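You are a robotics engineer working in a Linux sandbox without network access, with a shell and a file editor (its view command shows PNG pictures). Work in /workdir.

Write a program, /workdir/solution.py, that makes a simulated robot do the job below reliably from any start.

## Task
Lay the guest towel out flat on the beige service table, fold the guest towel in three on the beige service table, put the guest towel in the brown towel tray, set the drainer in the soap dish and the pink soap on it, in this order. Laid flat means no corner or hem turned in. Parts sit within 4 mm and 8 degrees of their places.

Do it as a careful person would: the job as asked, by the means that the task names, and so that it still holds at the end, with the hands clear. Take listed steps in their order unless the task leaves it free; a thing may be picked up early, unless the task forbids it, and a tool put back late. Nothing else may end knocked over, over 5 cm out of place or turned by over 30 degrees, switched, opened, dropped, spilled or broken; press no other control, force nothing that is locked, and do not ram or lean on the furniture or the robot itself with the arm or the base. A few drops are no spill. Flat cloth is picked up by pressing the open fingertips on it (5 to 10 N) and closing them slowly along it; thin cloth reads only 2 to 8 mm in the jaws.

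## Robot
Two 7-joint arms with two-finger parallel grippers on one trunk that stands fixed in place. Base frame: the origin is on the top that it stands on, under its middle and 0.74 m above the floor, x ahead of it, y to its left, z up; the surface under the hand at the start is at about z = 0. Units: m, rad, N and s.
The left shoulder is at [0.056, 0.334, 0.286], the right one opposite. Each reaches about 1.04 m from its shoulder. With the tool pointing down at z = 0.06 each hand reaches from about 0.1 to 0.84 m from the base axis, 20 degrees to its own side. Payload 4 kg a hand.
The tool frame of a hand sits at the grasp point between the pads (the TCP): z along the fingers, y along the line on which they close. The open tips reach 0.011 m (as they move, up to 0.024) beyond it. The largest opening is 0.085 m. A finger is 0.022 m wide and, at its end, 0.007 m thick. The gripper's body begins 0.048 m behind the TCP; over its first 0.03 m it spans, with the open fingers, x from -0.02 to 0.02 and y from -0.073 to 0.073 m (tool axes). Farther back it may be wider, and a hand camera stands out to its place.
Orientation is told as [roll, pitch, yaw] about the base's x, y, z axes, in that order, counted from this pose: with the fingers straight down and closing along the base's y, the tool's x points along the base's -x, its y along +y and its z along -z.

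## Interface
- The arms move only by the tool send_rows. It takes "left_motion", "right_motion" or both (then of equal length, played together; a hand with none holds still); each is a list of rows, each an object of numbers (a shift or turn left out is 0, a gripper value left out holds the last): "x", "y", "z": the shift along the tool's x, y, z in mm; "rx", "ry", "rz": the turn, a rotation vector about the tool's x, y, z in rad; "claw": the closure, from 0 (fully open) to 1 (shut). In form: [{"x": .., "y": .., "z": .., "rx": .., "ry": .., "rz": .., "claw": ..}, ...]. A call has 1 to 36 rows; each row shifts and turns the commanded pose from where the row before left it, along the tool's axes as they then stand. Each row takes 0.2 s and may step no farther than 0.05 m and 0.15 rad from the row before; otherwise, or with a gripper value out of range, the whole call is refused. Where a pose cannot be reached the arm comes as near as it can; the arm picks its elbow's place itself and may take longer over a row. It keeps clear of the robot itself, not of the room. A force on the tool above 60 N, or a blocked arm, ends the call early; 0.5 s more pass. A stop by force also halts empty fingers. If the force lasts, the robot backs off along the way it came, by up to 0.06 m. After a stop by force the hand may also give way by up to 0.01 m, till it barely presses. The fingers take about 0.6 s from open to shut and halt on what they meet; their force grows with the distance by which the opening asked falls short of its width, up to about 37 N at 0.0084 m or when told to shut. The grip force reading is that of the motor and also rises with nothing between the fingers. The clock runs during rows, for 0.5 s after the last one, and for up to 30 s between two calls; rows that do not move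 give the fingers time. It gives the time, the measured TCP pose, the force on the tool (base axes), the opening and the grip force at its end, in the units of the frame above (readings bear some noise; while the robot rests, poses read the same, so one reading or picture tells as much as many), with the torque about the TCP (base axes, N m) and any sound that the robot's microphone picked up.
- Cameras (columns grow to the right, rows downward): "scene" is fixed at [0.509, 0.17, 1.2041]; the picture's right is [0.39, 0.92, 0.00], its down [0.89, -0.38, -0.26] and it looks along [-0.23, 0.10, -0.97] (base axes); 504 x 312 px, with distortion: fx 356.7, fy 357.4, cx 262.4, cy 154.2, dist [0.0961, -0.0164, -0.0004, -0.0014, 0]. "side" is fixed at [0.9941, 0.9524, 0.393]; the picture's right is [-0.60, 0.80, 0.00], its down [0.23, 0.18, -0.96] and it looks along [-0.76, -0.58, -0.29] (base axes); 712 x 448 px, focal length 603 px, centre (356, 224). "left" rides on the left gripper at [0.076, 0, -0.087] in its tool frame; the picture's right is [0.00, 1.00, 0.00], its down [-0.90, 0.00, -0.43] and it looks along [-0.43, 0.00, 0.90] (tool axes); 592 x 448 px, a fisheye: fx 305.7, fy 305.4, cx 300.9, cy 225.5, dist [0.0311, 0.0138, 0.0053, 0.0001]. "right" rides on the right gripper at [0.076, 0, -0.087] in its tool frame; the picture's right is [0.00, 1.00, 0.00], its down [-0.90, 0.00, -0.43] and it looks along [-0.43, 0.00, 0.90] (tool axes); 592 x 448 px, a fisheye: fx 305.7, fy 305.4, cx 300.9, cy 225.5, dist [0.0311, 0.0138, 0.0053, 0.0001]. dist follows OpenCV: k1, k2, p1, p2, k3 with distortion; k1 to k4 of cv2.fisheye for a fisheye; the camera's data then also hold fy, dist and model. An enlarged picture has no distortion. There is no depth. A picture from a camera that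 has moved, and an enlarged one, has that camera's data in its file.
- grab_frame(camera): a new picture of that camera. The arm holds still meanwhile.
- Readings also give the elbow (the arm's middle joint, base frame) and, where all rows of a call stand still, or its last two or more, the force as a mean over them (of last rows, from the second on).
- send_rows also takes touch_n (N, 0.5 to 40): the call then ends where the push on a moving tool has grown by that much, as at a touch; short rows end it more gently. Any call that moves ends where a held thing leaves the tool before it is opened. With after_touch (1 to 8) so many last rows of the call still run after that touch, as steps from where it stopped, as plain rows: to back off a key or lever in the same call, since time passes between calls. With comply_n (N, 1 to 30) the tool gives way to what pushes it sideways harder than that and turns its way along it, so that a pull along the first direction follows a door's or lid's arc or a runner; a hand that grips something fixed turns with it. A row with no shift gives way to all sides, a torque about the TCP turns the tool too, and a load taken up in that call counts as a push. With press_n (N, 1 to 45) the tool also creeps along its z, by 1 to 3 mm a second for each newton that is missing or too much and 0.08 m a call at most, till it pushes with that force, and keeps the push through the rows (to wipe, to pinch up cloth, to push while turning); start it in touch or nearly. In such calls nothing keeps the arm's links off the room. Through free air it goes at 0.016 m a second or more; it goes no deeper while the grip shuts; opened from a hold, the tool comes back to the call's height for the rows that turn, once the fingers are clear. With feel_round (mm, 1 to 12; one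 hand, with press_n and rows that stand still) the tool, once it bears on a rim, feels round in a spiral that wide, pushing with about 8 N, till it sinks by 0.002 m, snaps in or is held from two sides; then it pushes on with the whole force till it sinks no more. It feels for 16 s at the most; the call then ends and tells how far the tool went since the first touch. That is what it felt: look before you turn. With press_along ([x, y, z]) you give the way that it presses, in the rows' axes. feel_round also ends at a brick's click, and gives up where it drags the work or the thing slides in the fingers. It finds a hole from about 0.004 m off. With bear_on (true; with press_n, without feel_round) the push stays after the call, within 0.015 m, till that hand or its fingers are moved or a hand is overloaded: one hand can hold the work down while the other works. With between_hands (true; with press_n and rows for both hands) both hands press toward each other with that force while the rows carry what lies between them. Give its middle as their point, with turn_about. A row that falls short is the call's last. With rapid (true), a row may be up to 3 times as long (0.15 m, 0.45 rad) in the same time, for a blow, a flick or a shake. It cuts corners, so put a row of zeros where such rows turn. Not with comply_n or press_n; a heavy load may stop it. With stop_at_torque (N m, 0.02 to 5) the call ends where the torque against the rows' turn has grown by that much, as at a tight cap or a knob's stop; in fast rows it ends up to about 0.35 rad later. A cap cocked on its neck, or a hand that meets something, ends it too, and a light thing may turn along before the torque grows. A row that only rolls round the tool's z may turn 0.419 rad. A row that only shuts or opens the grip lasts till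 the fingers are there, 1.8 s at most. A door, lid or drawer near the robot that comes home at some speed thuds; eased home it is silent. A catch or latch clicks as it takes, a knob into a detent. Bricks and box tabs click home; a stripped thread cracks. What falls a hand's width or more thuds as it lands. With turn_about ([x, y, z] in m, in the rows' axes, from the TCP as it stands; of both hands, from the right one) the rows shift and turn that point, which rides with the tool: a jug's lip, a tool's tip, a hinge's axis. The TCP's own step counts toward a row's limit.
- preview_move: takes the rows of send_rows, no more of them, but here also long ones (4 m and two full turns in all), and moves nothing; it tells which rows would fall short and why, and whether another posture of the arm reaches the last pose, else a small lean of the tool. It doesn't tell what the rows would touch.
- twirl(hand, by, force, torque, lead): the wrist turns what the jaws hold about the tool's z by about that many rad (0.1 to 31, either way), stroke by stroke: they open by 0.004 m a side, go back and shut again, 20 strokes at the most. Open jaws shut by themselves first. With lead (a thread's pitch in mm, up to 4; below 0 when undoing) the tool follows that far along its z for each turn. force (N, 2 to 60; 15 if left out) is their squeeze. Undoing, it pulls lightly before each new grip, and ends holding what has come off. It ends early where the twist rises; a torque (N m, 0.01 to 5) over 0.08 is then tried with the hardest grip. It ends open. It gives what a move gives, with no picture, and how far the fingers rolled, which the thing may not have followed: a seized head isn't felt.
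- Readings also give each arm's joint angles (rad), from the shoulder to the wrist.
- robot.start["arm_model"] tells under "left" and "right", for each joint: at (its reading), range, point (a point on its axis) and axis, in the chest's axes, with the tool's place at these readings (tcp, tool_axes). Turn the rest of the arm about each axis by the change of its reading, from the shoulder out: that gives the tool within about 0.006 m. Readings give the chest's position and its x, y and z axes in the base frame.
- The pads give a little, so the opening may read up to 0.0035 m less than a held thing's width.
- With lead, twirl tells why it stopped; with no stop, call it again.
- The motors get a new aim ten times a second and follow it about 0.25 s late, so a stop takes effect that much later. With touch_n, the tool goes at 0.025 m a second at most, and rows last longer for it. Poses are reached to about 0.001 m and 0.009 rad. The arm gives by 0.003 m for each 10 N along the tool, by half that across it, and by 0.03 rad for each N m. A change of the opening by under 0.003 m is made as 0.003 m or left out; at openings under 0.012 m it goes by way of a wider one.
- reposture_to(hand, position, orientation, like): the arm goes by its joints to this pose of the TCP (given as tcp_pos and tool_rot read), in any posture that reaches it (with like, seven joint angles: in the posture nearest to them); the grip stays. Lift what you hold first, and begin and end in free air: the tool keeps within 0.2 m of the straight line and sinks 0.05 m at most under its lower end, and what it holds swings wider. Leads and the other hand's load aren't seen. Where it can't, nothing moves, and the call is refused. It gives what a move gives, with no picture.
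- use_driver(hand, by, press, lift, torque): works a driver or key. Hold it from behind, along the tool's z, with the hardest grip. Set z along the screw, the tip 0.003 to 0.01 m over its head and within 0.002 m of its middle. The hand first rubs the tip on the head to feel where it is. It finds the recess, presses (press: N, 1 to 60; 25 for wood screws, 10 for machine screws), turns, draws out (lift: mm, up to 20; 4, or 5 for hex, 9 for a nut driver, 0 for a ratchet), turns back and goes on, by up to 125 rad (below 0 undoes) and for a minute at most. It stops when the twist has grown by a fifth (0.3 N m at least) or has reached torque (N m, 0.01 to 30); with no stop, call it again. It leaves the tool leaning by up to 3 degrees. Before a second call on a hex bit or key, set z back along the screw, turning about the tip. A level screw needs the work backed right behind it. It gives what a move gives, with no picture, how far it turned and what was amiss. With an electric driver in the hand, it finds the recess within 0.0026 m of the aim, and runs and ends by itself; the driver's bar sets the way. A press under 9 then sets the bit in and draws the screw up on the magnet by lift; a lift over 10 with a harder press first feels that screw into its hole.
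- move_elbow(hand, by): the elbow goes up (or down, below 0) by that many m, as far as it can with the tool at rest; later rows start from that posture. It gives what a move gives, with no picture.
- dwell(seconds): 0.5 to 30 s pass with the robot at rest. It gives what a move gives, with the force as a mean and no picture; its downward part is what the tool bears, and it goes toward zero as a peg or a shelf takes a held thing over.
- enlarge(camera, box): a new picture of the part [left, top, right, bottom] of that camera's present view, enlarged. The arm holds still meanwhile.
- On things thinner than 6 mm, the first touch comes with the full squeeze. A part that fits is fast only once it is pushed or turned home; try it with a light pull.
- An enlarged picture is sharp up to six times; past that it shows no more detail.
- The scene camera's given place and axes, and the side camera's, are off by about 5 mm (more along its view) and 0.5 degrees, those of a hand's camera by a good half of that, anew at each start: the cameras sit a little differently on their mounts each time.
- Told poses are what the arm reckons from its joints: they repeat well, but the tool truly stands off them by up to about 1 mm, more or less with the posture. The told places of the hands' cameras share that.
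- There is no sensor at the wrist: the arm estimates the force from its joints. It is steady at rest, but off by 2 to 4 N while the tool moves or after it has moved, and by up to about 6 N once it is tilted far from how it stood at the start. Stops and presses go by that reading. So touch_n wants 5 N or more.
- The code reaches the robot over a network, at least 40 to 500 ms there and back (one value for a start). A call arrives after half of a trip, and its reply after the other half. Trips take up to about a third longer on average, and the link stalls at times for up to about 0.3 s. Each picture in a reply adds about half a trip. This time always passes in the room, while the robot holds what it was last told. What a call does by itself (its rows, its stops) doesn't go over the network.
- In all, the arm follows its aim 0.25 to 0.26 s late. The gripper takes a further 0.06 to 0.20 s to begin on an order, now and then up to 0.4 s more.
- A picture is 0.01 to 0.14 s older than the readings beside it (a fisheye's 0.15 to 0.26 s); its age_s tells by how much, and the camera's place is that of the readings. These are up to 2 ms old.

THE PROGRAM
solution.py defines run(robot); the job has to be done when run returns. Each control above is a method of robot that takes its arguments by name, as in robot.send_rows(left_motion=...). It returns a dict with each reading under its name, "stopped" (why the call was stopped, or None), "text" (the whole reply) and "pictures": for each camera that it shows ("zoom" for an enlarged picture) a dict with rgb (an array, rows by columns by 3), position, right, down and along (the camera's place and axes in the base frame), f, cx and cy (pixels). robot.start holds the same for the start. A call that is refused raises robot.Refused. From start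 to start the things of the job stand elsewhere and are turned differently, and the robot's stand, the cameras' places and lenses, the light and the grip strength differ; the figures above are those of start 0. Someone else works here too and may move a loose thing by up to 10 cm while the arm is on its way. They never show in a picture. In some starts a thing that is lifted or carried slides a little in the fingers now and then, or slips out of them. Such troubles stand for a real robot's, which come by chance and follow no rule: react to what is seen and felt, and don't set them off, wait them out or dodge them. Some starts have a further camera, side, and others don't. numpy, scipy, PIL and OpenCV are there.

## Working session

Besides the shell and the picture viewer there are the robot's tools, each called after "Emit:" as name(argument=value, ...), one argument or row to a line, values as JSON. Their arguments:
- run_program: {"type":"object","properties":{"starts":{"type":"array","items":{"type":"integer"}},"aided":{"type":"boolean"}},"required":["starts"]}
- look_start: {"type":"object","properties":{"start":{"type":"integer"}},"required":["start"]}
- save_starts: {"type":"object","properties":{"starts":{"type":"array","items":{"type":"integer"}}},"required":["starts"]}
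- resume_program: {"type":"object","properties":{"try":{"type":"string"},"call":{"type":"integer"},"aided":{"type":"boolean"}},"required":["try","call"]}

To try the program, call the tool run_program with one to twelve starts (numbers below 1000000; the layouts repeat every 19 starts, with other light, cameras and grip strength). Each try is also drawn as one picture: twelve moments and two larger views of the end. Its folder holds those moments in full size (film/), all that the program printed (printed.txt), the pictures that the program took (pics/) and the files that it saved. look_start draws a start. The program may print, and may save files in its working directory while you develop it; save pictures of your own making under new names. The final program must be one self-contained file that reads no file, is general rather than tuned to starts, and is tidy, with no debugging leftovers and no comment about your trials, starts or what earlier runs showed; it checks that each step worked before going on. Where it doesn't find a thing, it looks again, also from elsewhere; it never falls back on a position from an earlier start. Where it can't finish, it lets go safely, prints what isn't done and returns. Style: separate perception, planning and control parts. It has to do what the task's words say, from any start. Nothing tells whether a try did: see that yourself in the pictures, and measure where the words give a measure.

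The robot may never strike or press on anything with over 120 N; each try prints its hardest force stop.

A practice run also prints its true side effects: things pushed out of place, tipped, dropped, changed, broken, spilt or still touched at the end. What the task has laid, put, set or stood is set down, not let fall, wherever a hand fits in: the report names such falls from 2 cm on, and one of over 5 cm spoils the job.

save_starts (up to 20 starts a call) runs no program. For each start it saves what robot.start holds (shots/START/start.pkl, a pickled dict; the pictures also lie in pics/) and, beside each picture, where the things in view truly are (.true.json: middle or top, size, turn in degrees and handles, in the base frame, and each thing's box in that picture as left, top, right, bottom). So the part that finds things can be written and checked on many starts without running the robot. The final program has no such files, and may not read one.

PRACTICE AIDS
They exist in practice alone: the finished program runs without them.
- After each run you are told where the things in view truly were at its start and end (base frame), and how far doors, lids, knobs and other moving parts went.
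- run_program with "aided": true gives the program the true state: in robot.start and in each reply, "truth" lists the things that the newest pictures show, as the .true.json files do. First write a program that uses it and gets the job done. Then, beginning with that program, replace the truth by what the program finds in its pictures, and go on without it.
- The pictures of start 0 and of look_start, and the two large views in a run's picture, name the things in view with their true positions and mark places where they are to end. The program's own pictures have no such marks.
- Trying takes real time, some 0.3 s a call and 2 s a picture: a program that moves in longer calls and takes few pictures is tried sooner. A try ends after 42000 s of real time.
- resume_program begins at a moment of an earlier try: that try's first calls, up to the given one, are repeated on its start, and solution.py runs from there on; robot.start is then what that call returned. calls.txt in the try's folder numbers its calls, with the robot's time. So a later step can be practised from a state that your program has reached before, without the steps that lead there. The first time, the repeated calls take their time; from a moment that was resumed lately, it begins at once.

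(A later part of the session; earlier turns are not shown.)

```bash
cd /workdir; rm -rf src_v25; cp -r src src_v25; cp solution.py dev/solution_v25.txt; sed -n 1,700p solution.py
```

```text
"""Lay out, fold and stow the guest towel, then stack the drainer and the soap in the dish.

Parts: geometry, perception (pictures to places), planning (places to hand paths),
control (hand paths to robot calls) and the job, which runs and checks the steps.
Units are m, rad and N, in the base frame.
"""
import contextlib
import itertools
import math
from dataclasses import dataclass, replace

import cv2
import numpy as np
from scipy import ndimage, optimize
from scipy.spatial import ConvexHull, cKDTree
from scipy.spatial.transform import Rotation

HANDS = ("left", "right")
BASES = {"left": np.array([0.06, 0.33]), "right": np.array([0.06, -0.33])}
OPEN = 0.085

# Length, width and height of the things.
TOWEL_LENGTH, TOWEL_WIDTH = 0.45, 0.27
SIZES = {
    "tub": (0.26, 0.135, 0.065),
    "towel tray": (0.35, 0.23, 0.022),
    "soap tray": (0.26, 0.14, 0.012),
    "dish": (0.11, 0.07, 0.016),
    "drainer": (0.097, 0.057, 0.02),
    "soap": (0.066, 0.042, 0.022),
}
STANDING, SMALL = ("tub", "towel tray", "soap tray"), ("dish", "drainer", "soap")
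TRAY_FLOOR, DISH_DEPTH, WALL = 0.004, 0.011, 0.004


class Setback(Exception):
    """A step did not go as planned; the job looks again and tries anew."""


# ======================================================================================
# Geometry
# ======================================================================================

# A hand's pose is a vector: the place of its shut fingertips, yaw, lean and the gap between the
# pads. The lean is the level direction in which the fingers point, scaled by their tilt.
XY, Z, YAW, LEAN, GAP = slice(0, 2), 2, 3, slice(4, 6), 6
FINGERS_DOWN = np.diag([-1.0, 1.0, -1.0])
TCP_TO_TIP = 0.0245


def heading(angle):
    return np.stack([np.cos(angle), np.sin(angle)], -1)


def bearing(vector):
    return np.arctan2(vector[..., 1], vector[..., 0])


def norm(vector):
    return np.linalg.norm(vector, axis=-1)


def unit(vector):
    return vector / np.maximum(norm(vector), 1e-9)[..., None]


def normal(vector):
    return np.stack([-vector[..., 1], vector[..., 0]], -1)


def turned(vector, angle):
    angle = np.asarray(angle)[..., None]
    return np.cos(angle) * vector + np.sin(angle) * normal(vector)


def cross(a, b):
    return a[..., 0] * b[..., 1] - a[..., 1] * b[..., 0]


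def nearest_turn(angle, reference, period=math.pi):
    """The angle, shifted by whole periods to lie nearest to the reference."""
    return angle + period * np.round((reference - angle) / period)


def at_height(xy, z):
    xy = np.asarray(xy, float)
    return np.stack(np.broadcast_arrays(xy[..., 0], xy[..., 1], z), -1)


def turn_matrices(rotation_vectors):
    flat = Rotation.from_rotvec(np.reshape(rotation_vectors, (-1, 3))).as_matrix()
    return flat.reshape(np.shape(rotation_vectors)[:-1] + (3, 3))


def pose(xy, z, yaw, gap, lean=(0.0, 0.0)):
    xy, lean = np.asarray(xy, float), np.asarray(lean, float)
    parts = xy[..., 0], xy[..., 1], z, yaw, lean[..., 0], lean[..., 1], gap
    return np.stack(np.broadcast_arrays(*parts), -1).astype(float)


def altered(poses, shift=(0.0, 0.0), rise=0.0, turn=0.0, z=None, gap=None):
    """A copy of the poses, shifted and turned, or with another height or gap."""
    return pose(poses[..., XY] + shift, poses[..., Z] + rise if z is None else z,
                poses[..., YAW] + turn, poses[..., GAP] if gap is None else gap, poses[..., LEAN])


def tool_axes(poses):
    """The tool's x, y and z axes, as columns."""
    lean = turn_matrices(at_height(-normal(poses[..., LEAN]), 0.0))
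    return lean @ turn_matrices(poses[..., YAW, None] * [0, 0, 1]) @ FINGERS_DOWN


def tip_rise(gap):
    """How far the fingertips draw back as they swing open on their links."""
    return 0.0569 - np.sqrt(0.05715 ** 2 - (gap / 2 - 0.0053) ** 2)


@dataclass(frozen=True)
class Box:
    """An upright box; its length lies along the angle."""
    centre: np.ndarray
    angle: float
    length: float
    width: float
    top: float = 0.0

    def world(self, local):
        along = heading(self.angle)
        return self.centre + np.asarray(local) @ np.array([along, normal(along)])

    def local(self, xy):
        along = heading(self.angle)
        return (np.asarray(xy)[..., :2] - self.centre) @ np.array([along, normal(along)]).T

    def corners(self, margin=0.0):
        half = np.array([self.length, self.width]) / 2 + margin
        return self.world(half * [(1, 1), (-1, 1), (-1, -1), (1, -1)])

    def distance(self, xy):
        """Level distance from the outline, below zero inside."""
        out = np.abs(self.local(xy)) - (self.length / 2, self.width / 2)
        return norm(np.maximum(out, 0)) + np.minimum(out.max(-1), 0)


def rim_walls(box, margin=0.0):
    """The four walls of an open box, grown outwards and upwards by a margin."""
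    thickness = WALL + margin
    corners = box.corners(margin - thickness / 2)
    return [Box((a + b) / 2, bearing(b - a), norm(b - a) + thickness, thickness, box.top + margin)
            for a, b in zip(corners, np.roll(corners, -1, 0))]


def ring(corners, step=0.02):
    """Points all along the sides of a polygon."""
    corners = np.asarray(corners, float)
    sides = zip(corners, np.roll(corners, -1, 0))
    return np.vstack([np.linspace(a, b, max(1, math.ceil(norm(b - a) / step)), endpoint=False)
                      for a, b in sides])


# ======================================================================================
# Perception: cameras
# ======================================================================================

def clear_of_fingers(x, y):
    """Whether a hand camera's picture point, in focal lengths, is clear of the open fingers."""
    finger = (np.abs(x) > 0.30) & (y > 0.10 + 0.7 * np.maximum(np.abs(x) - 0.47, 0))
    return ~finger & (y < 0.5)


class View:
    """A picture with the geometry of its camera."""

    def __init__(self, picture, error=(0.0, 0.0)):
        self.rgb = np.asarray(picture["rgb"])[..., :3].astype(np.float32)
        left, _, right = np.linalg.svd(np.array([picture[k] for k in ("right", "down", "along")], float))
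        self.axes = left @ right
        self.place = np.array(picture["position"], float) - error @ self.axes[:2]
        self.focal = np.array([picture["f"], picture.get("fy") or picture["f"]], float)
        self.centre = np.array([picture["cx"], picture["cy"]], float)
        self.size = np.array(self.rgb.shape[1::-1])
        self.fisheye = picture.get("model") == "fisheye"
        self.bend = np.zeros(5) if picture.get("dist") is None else np.array(picture["dist"], float)

    def _distort(self, flat):
        square = np.minimum((flat ** 2).sum(-1, keepdims=True), 3.0)
        if self.fisheye:
            return flat * np.polyval([*self.bend[3::-1], 1], square)
        k1, k2, p1, p2, k3 = self.bend
        skew = np.array([p2, p1])
        return flat * (np.polyval([k3, k2, k1, 1], square) + 2 * (flat @ skew)[..., None]) + square * skew

    def project(self, points):
        local = (np.asarray(points) - self.place) @ self.axes.T
        if self.fisheye:
            flat = unit(local[..., :2]) * np.arctan2(norm(local[..., :2]), local[..., 2])[..., None]
        else:
            flat = local[..., :2] / np.maximum(local[..., 2:], 1e-6)
        return self._distort(flat) * self.focal + self.centre

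    def on_plane(self, pixels, z):
        """Where the pixels' rays meet the level plane at that height."""
        flat = seen = (np.asarray(pixels, float) - self.centre) / self.focal
        for _ in range(12):
            flat = flat + 0.8 * (seen - self._distort(flat))
        if self.fisheye:
            flat = unit(flat) * np.tan(np.minimum(norm(flat), 1.5))[..., None]
        rays = at_height(flat, 1.0) @ self.axes
        return self.place[XY] + rays[..., XY] * ((z - self.place[Z]) / np.minimum(rays[..., Z], -0.05))[..., None]

    def usable(self, pixels, border=3):
        inside = ((pixels >= border) & (pixels <= self.size - 1 - border)).all(-1)
        flat = (pixels - self.centre) / self.focal
        return inside & clear_of_fingers(flat[..., 0], flat[..., 1]) if self.fisheye else inside

    def shows(self, points):
        return self.usable(self.project(points))

    def sample(self, image, points):
        """The image's values at the points of a grid in the room."""
        pixels = self.project(points).astype(np.float32)
        return cv2.remap(image, pixels[..., 0], pixels[..., 1], cv2.INTER_LINEAR, borderMode=cv2.BORDER_REPLICATE)


def camera_error(views, boxes):
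    """How far a camera's told place is off, to its right and down, from two looks at one box."""
    slides = []
    for view, box in zip(views, boxes):
        sight = at_height(box.centre, box.top) - view.place
        slides.append(view.axes[:2, XY] - np.outer(view.axes[:2, Z], sight[XY] / sight[Z]))
    return np.linalg.solve((slides[0] - slides[1]).T, boxes[0].centre - boxes[1].centre)


# ======================================================================================
# Perception: the rigid things
# ======================================================================================

# Hue and least strength of each colour, in the plane of log red and log blue over green,
# counted from the colour of the table top.
COLOURS = {"wood": (-1.08, 0.14), "pink": (0.25, 0.08), "brown": (-0.15, 0.04), "blue": (2.3, 0.09),
           "teal": (3.0, 0.15)}
WHITE_HUE = 2.15
ROUNDING = {"soap": 0.004}
LEAST_MATCH = {"tub": 0.56, "towel tray": 0.45, "soap tray": 0.4, "dish": 0.52, "drainer": 0.42, "soap": 0.45}


def ramp(value, low, high):
    return np.clip((value - low) / (high - low), 0, 1)


def square(size):
    return np.ones((size, size), np.uint8)


def chroma(logs):
    return logs[..., [0, 2]] - logs[..., [1]]


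def evidence(logs, name):
    """For each pixel, from 1 where it looks like the thing to -1 where like its ground; 0 can't tell."""
    red = logs[..., 0]
    unclipped = red < red.max() - 0.03
    tint = chroma(logs) - np.median(chroma(logs)[unclipped & (red >= np.median(red[unclipped]))], 0)
    glare = ramp(red, red.max() - 0.2, red.max() - 0.1)

    def like(colour):
        hue, least = COLOURS[colour]
        return ramp(tint @ heading(hue) - 0.8 * np.abs(tint @ normal(heading(hue))), least / 2, 1.5 * least)

    blue, wood, pink = like("blue") * (1 - glare), like("wood"), like("pink")
    near_pink = cv2.dilate(cv2.erode(pink, square(3)), square(81))
    chance = {"towel tray": np.maximum(like("brown"), 0.5 * like("teal")),
              "soap tray": blue,
              "dish": (1 - blue) * (1 - 0.6 * wood),
              "drainer": np.maximum(wood, 0.5 * pink),
              "soap": np.maximum(pink, (0.5 + 0.25 * near_pink) * glare * (1 - wood))}[name]
    return ((2 * chance - 1) * (logs.max(-1) > np.median(red) - 1.6)).astype(np.float32)


def rough_place(view, signs, shape, reach, band):
    """The shape, moved within reach so that the bands inside and outside its border match best."""
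    cell = band / 3
    half = math.ceil(norm(shape.corners(band)[0] - shape.centre) / cell)
    patch = cell * np.moveaxis(np.mgrid[-half:half + 1, -half:half + 1], 0, -1)
    count = half + math.ceil(reach / cell)
    cells = at_height(shape.centre + cell * np.moveaxis(np.mgrid[-count:count + 1, -count:count + 1], 0, -1), shape.top)
    plan = view.sample(signs, cells) * view.shows(cells)
    matches = []
    for angle in np.linspace(0, math.pi, math.ceil(3.5 * shape.length / band), endpoint=False):
        distance = replace(shape, centre=np.zeros(2), angle=angle).distance(patch)
        inner, outer = (distance < 0) & (distance > -band), (distance > 0) & (distance < band)
        scores = cv2.matchTemplate(plan, (inner / inner.sum() - outer / outer.sum()).astype(np.float32), cv2.TM_CCORR)
        row, column = np.unravel_index(scores.argmax(), scores.shape)
        matches.append((replace(shape, centre=cells[row + half, column + half, XY], angle=angle), scores.max()))
    return max(matches, key=lambda match: match[1])[0]


def border_steps(view, image, box, name, blur):
    """How much each of the image's channels falls across the box's silhouette, all along it."""
    corners, offsets, rounding = box.corners(), np.linspace(-2.2, 2.2, 10), ROUNDING.get(name, 0.0)
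    sides = np.roll(corners, -1, 0) - corners
    outward = -normal(unit(sides))
    facing = ((view.place[XY] - corners) * outward).sum(-1) > 0
    z = box.top - np.where(facing, SIZES[name][2] - rounding, rounding)
    along = corners + np.linspace(0.1, 0.9, 25)[:, None, None] * sides
    points = at_height(along + blur * offsets[:, None, None, None] * outward, z).reshape(len(offsets), -1, 3)
    weights = -offsets * np.exp(-offsets ** 2 / 2)
    steps = np.tensordot(2 * weights / np.abs(weights).sum(), np.atleast_3d(view.sample(image, points)), 1)
    return steps * view.shows(points).all(0)[:, None]


def best_nearby(box, rate, step):
    """The box, shifted, turned and scaled a little so that it rates best.

    The scale takes up the error of the camera's told place along its view.
    """
    def nudged(steps):
        turn, growth = 2 * step * steps[2:] / box.length
        scale = 1 + 0.06 * math.tanh(growth / 0.06)
        return Box(box.centre + step * steps[:2], box.angle + turn, scale * box.length, scale * box.width, box.top)

    options = {"initial_simplex": np.vstack([np.zeros(4), np.eye(4)]), "xatol": 0.02}
    best = optimize.minimize(lambda steps: -rate(nudged(steps)), np.zeros(4), method="Nelder-Mead", options=options)
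    return nudged(best.x)


def find_box(view, name, shape, reach):
    """The thing's box within reach of where the shape stands, and from 0 to 1 how well it matches."""
    logs = np.log(cv2.GaussianBlur(view.rgb, (0, 0), 0.8) + 6)
    signs, colours = evidence(logs, name), np.ascontiguousarray(chroma(logs))
    box = rough_place(view, signs, shape, reach, shape.width / 8)
    wide, fine = box.width / 14, max(0.0015, 1.5 * norm(view.place - at_height(box.centre, box.top)) / view.focal[0])

    def match(box):
        return border_steps(view, signs, box, name, wide).mean() / 2

    box = best_nearby(box, match, wide)
    box = best_nearby(box, lambda box: np.tanh(norm(border_steps(view, colours, box, name, fine)) / 0.5).mean(), fine)
    return box, match(box)


def find_empty_tub(view, tub, reach):
    """Like find_box, by the step from the tub's white to the table's beige. Shade warms both alike."""
    logs = np.log(view.rgb + 6)
    white = (chroma(logs) @ heading(WHITE_HUE) - 0.07 * logs[..., 1]).astype(np.float32)
    signs = np.tanh((cv2.GaussianBlur(white, (0, 0), 1.0) - cv2.GaussianBlur(white, (0, 0), 4.0)) / 0.004)
    shapes = [replace(tub, length=scale * tub.length, width=scale * tub.width) for scale in (0.955, 0.985, 1.015)]

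    def match(box):
        return border_steps(view, signs, box, "tub", 0.0027).mean() / 2

    boxes = [best_nearby(rough_place(view, signs, shape, reach, 0.008), match, 0.004) for shape in shapes]
< truncated lines 353-424 >
...lf.box = Box(np.array(centre), math.radians(degrees + 90 * (sides[1] > sides[0])), max(sides), min(sides))

    @classmethod
    def find(cls, view, z):
        """The outline of the largest patch of cloth in a view, or None."""
        zoom = 2
        patches = cv2.findContours(cloth_mask(view.rgb, zoom), cv2.RETR_EXTERNAL, cv2.CHAIN_APPROX_NONE)[0]
        patch = max(patches, key=cv2.contourArea, default=None)
        if patch is None or cv2.contourArea(patch) < 1000:
            return None
        pixels = ndimage.gaussian_filter1d((patch[:, 0] + 0.5) / zoom - 0.5, 2.5, axis=0, mode="wrap")
        points = view.on_plane(pixels, z)
        if cross(points, np.roll(points, -1, 0)).sum() < 0:
            points = points[::-1]
        points = np.vstack([points, points[:1]])
        run = np.r_[0, np.cumsum(norm(np.diff(points, axis=0)))]
        points = np.stack([np.interp(np.arange(0, run[-1], 0.001), run, axis) for axis in points.T], -1)
        return cls(points, z, view) if len(points) > 200 else None

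    def depth(self, xy):
        """How far a point lies inside the outline."""
        return cv2.pointPolygonTest(self.polygon, (float(xy[0]), float(xy[1])), True)

    def stretch(self, first, last):
        """The points from one index on to another."""
        return self.points[(first + np.arange((last - first) % len(self.points) + 1)) % len(self.points)]

    def tips(self):
        back, on = self.points - np.roll(self.points, 22, 0), np.roll(self.points, -22, 0) - self.points
        turn = np.arctan2(cross(back, on), (back * on).sum(-1))
        tips = []
        for i in np.flatnonzero((turn > 0.6) & (turn == ndimage.maximum_filter1d(turn, 41, mode="wrap"))):
            edges = self.stretch(i + 8, i + 42), self.stretch(i - 42, i - 8)[::-1]
            (a, ahead), (b, behind) = lines = [fit_line(edge) for edge in edges]
            place = meeting(a, ahead, b, behind)
            bluntness = norm(self.points - place).min()
            waviness = max(np.abs(cross(way, edge - point)).max() for edge, (point, way) in zip(edges, lines))
            tips.append(Tip(i, place if bluntness < 0.006 else self.points[i], ahead, behind, bluntness, waviness))
        return tips

    def is_flat(self):
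        """Whether it is the whole rectangle, with no corner or hem turned in."""
        tips = self.tips()
        if len(tips) < 4 or self.area < 0.955 * TOWEL_LENGTH * TOWEL_WIDTH:
            return False
        corners = [min(tips, key=lambda tip: norm(tip.place - corner)) for corner in self.box.corners()]
        places = np.array([tip.place for tip in corners])
        sides = norm(places - np.roll(places, -1, 0)) / ([TOWEL_LENGTH, TOWEL_WIDTH] * 2)
        crisp = all(abs(tip.angle - math.pi / 2) < 0.28 and tip.bluntness < 0.0065 for tip in corners)
        return crisp and 0.95 < sides.min() and sides.max() < 1.08

    def rectangle(self, angle):
        """The rectangle that its edges follow, with the length about along an angle."""
        frame = Box(self.box.centre, nearest_turn(self.box.angle, angle, math.pi / 2), 0.0, 0.0)
        low, high = np.percentile(frame.local(self.points), (8, 92), axis=0)
        return Box(frame.world((low + high) / 2), frame.angle, *(high - low))

    def end_corners(self, inward):
        """The two corners, anticlockwise, of the end from which an angle points into the towel."""
        places = np.array([tip.place for tip in self.tips()]).reshape(-1, 2)
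        return [min(places[norm(places - corner) < 0.025], key=lambda place: norm(place - corner), default=corner)
                for corner in self.rectangle(inward).corners()[1:3]]

    def flap_length(self, inward, contrast):
        """How far the nearest dark line of a hem lies from the fold; None where none has that contrast."""
        box = self.rectangle(inward)
        along = np.arange(0.03 - box.length / 2, box.length / 2 - 0.02, 0.001)
        across = np.arange(0.012 - box.width / 2, box.width / 2 - 0.012, 0.004)
        grid = at_height(box.world(np.stack(np.meshgrid(along, across), -1)), self.z + CLOTH_THICKNESS)
        logs = np.log(cv2.GaussianBlur(self.view.rgb[..., 1:].mean(-1), (0, 0), 0.7) + 6)
        lines = ndimage.gaussian_filter(self.view.sample(logs, grid), (1, 2), order=(0, 2))
        lines = np.clip(lines / (np.median(np.abs(lines), 1, keepdims=True) + 1e-9), -3, 6)
        length, searched = None, len(along)
        while searched > 10:
            path, strength = strongest_seam(lines[:, :searched])
            if strength < contrast:
                break
            length, searched = along[min(path)] + box.length / 2, min(path) - 10
        return length

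    def shift_to(self, view, near, reach=0.07):
        """The shift that lays the part near a place on what a later view shows, or None if none does."""
        later = Outline.find(view, self.z)
        if later is None or not later.seen.any():
            return None
        if self.depth(near) > 0.035:
            return np.zeros(2) if later.depth(near) > 0.015 else None
        part = self.points[::4][norm(self.points[::4] - near) < reach]
        shifts = (np.indices((31, 31)).reshape(2, -1).T - 15) * 0.0015
        gaps = cKDTree(later.points[later.seen]).query(part + shifts[:, None], distance_upper_bound=0.02)[0]
        costs = np.minimum(gaps, 0.008).mean(1) + 0.03 * norm(shifts)
        return shifts[costs.argmin()] if costs.min() < 0.005 else None


def strongest_seam(values):
    """The columns of the unbroken path down through the rows with the highest mean, and that mean."""
    totals = [values[0]]
    for row in values[1:]:
        totals.append(row + ndimage.grey_dilation(totals[-1], structure=[-1.0, 0.0, -1.0]))
    path = [totals[-1].argmax()]
    for row in totals[-2::-1]:
        steps = np.abs(np.arange(len(row)) - path[-1])
        path.append(np.where(steps <= 1, row - steps, -np.inf).argmax())
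    return path, totals[-1].max() / len(values)


def fit_line(points):
    """A point on the best straight line, and its direction from the first point to the last."""
    middle = points.mean(0)
    direction = np.linalg.svd(points - middle, full_matrices=False)[2][0]
    return middle, direction * math.copysign(1, direction @ (points[-1] - points[0]))


def meeting(a, a_direction, b, b_direction):
    return a + a_direction * cross(b - a, b_direction) / (cross(a_direction, b_direction) or 1e-9)


# ======================================================================================
# Planning: the robot's body
# ======================================================================================

SHOULDER_HEIGHT, UPPER_ARM, FOREARM, WRIST_TO_TIP = 0.286, 0.421, 0.314, 0.335
CAMERA_PLACE = np.array([0.076, 0.0, -0.087 - TCP_TO_TIP])
CAMERA_AXES = np.array([[0.0, 1.0, 0.0], [-0.903, 0.0, -0.43], [-0.43, 0.0, 0.903]])

# Balls that cover a hand (from the TCP): x, y, share of the gap added to y, z and radius.
FINGER_BALLS = [(0, 0.004, 0.5, 0.010, 0.012), (0, 0.008, 0.5, -0.012, 0.015),
                (0, 0.030, 0.25, -0.040, 0.022), (0, 0.048, 0, -0.068, 0.025),
                (0.055, 0.025, 0, -0.170, 0.030)]
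HAND_BALLS = np.array(
    [(x, side * y, side * share, z, r) for x, y, share, z, r in FINGER_BALLS for side in (1, -1)]
    + [(0.076, 0, 0, -0.100, 0.026), (-0.045, 0, 0, -0.100, 0.028), (0, 0, 0, -0.085, 0.040),
       (0, 0, 0, -0.130, 0.045), (0, 0, 0, -0.180, 0.048), (0, 0, 0, -0.240, 0.055),
       (0, 0, 0, -0.310, 0.060)])
FINGER_COUNT, HAND_COUNT = 4, len(HAND_BALLS)
FOREARM_SHARES, UPPER_ARM_SHARES = np.array([0.25, 0.5, 0.75]), np.linspace(0, 0.8, 5)
BALL_RADII = np.r_[HAND_BALLS[:, 4], [0.055] * 3, [0.067] * 5]

# Balls that cover the arms' columns and the leaning pole between them: x, y, z and radius.
FIXED_BALLS = np.array(
    [(*base, z, r) for base in BASES.values()
     for z, r in ((0.03, 0.052), (0.09, 0.052), (0.15, 0.052), (0.22, 0.06), (0.286, 0.067))]
    + [(0, 0, 0.03, 0.05), (0.025, 0, 0.09, 0.04), (-0.05, 0, 0.1, 0.045)]
    + [(-0.27 * rise, 0, 0.1 + rise, 0.03) for rise in np.arange(0.04, 0.9, 0.05)])


def other(hand):
    return HANDS[1 - HANDS.index(hand)]


def easy_yaw(hand, xy):
    """The yaw that centres the wrist in its range: the camera faces away from the shoulder."""
    return bearing(np.asarray(xy) - BASES[hand]) + math.pi


def least_lean(hand, xy, z, towards=None, tilt=np.zeros(2)):
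    """The lean nearest to a tilt that lets the arm reach a place with its joints off their ends.

    The fingers lean along the line `towards`, or else along the line from the shoulder.
    """
    offset = np.asarray(xy, float) - BASES[hand]
    towards = unit(offset) if towards is None else towards + 0 * offset
    steps = np.arange(1, 24) // 2 * 0.1 * (-1.0) ** np.arange(23)
    leans = tilt[..., None, :] + steps[:, None] * towards[..., None, :]
    level, down = np.sin(norm(leans))[..., None] * unit(leans), np.cos(norm(leans))
    wrist = offset[..., None, :] - WRIST_TO_TIP * level
    out, up = norm(wrist), np.asarray(z)[..., None] + WRIST_TO_TIP * down - SHOULDER_HEIGHT
    span = np.hypot(out, up)
    bend = (span ** 2 - UPPER_ARM ** 2 + FOREARM ** 2) / (2 * span * FOREARM)
    forearm = np.arctan2(up, out) - np.arccos(np.clip(bend, -1, 1))
    straightness = np.cos(forearm) * (unit(wrist) * level).sum(-1) - np.sin(forearm) * down
    fine = (span > 0.275) & (span < 0.70) & (out > 0.13) & (straightness > math.cos(1.8))
    return tilt + steps[fine.argmax(-1)][..., None] * towards


def air_pose(hand, xy, z, yaw, gap):
    return pose(xy, z, yaw, gap, least_lean(hand, xy, z))


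def ball_gaps(centres, radii, other_centres, other_radii):
    """Surface distances between two sets of balls, for a batch of placements."""
    squares = ((centres ** 2).sum(-1)[..., None] + (other_centres ** 2).sum(-1)[..., None, :]
               - 2 * centres @ np.swapaxes(other_centres, -1, -2))
    return np.sqrt(np.maximum(squares, 0)) - radii[:, None] - other_radii


class Arm:
    """One arm's kinematics, for a batch of postures at a time."""

    def __init__(self, start, hand):
        model, chest = start["arm_model"][hand], np.array(start["chest position"])
        self.zero, self.limits = np.array(model["at"]), np.array(model["range"])
        self.points, self.axes = np.array(model["point"]) + chest, unit(np.array(model["axis"]))
        self.tool = np.array(model["tool_axes"]).T
        self.tip = np.array(model["tcp"]) + chest + TCP_TO_TIP * self.tool[:, 2]
        self.spins = np.cross(self.axes[:, None], -np.eye(3))

    def forward(self, joints):
        """The fingertips' place, the tool's axes, and a point on and the axis of each joint."""
        angles = (joints - self.zero)[..., None, None]
        turns = np.eye(3) + np.sin(angles) * self.spins + (1 - np.cos(angles)) * (self.spins @ self.spins)
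        frame, point = turns[:, 0], np.broadcast_to(self.points[0], (len(joints), 3))
        points, axes = [point], [frame @ self.axes[0]]
        for i in range(1, 7):
            point = point + frame @ (self.points[i] - self.points[i - 1])
            frame = frame @ turns[:, i]
            points.append(point)
            axes.append(frame @ self.axes[i])
        tip = point + frame @ (self.tip - self.points[6])
        return tip, frame @ self.tool, np.stack(points, 1), np.stack(axes, 1)

    def follow(self, joints, poses, rounds=2):
        """Step to the poses by the least joint motion, as the robot does; also the miss."""
        goal = tool_axes(poses)
        for _ in range(rounds):
            tip, frame, points, axes = self.forward(joints)
            twist = np.cross(frame, goal, axis=1).sum(-1) / 2
            error = np.hstack([poses[:, :3] - tip, 0.3 * twist])
            columns = np.concatenate([np.cross(axes, tip[:, None] - points), 0.3 * axes], -1)
            gram = np.swapaxes(columns, 1, 2) @ columns + 2e-5 * np.eye(6)
            joints = joints + np.clip((columns @ np.linalg.solve(gram, error[..., None]))[..., 0], -0.7, 0.7)
        return joints, norm(error)

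    def balls(self, joints, gaps):
        tip, frame, points, _ = self.forward(joints)
        local = np.tile(HAND_BALLS[:, [0, 1, 3]] - (0, 0, TCP_TO_TIP), (len(joints), 1, 1))
        local[..., 1] += HAND_BALLS[:, 2] * np.reshape(gaps, (-1, 1))
        shoulder, elbow, wrist = points[:, 1:2], points[:, 3:4], points[:, 5:6]
        return np.hstack([tip[:, None] + local @ np.swapaxes(frame, 1, 2),
                          wrist + FOREARM_SHARES[:, None] * (elbow - wrist),
                          elbow + UPPER_ARM_SHARES[:, None] * (shoulder - elbow)])


def stage(**paths):
    """Waypoints for one or both hands, as arrays of candidates by waypoints by pose."""
    return {hand: np.stack(np.broadcast_arrays(*[np.atleast_2d(p) for p in path]), 1)
            for hand, path in paths.items()}


def rows_between(start, end, step=0.045, turn=0.14):
    change = end - start
    return np.maximum(norm(change[..., :3]) / step, 1.05 * norm(change[..., 3:6]) / turn)


class Rehearsal:
    """Plays candidate paths on the arm models and rates them for reach, room and time."""

    def __init__(self, arms, joints, poses, solids, count):
        self.arms, self.solids = arms, solids
        self.joints = {h: np.tile(joints[h], (count, 1)) for h in HANDS}
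        self.poses = {h: np.tile(poses[h], (count, 1)) for h in HANDS}
        self.balls = {h: arms[h].balls(self.joints[h], self.poses[h][:, GAP]) for h in HANDS}
        self.alive = np.arange(count)
        self.strain, self.rows = np.zeros(count), np.zeros(count)
        self.least_room = np.minimum(self._room(self.balls).min(1) - 0.003, 0)

    def _room(self, before):
        """The least room to the things on the table, on the way from these balls, and to the table and the robot."""
        things, radii = np.ones(len(self.alive)), BALL_RADII[:HAND_COUNT + 3]
        robot = [ball_gaps(self.balls["left"], BALL_RADII, self.balls["right"], BALL_RADII).min((1, 2))]
        for hand in before:
            balls = self.balls[hand][:, :len(radii)]
            robot.append(ball_gaps(balls, radii, FIXED_BALLS[:, :3], FIXED_BALLS[:, 3]).min((1, 2)))
            robot.append((balls[..., Z] - radii)[:, FINGER_COUNT:].min(1) + 0.01)
            swept = np.linspace(balls, before[hand][:, :len(radii)], 3, endpoint=False)
            low = np.nonzero(swept[..., Z] - radii < 0.1)
            centres = swept[low]
            gaps = [np.hypot(np.maximum(box.distance(centres), 0), np.maximum(centres[:, Z] - box.top, 0))
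                    for box in self.solids]
            np.minimum.at(things, low[1], np.min(gaps, 0, initial=1.0) - radii[low[2]])
        return np.array([things, np.min(robot, 0)])

    def _step(self, poses):
        fine, strain = np.ones(len(self.alive), bool), np.zeros(len(self.alive))
        before = {hand: self.balls[hand] for hand in poses}
        for hand, target in poses.items():
            arm = self.arms[hand]
```

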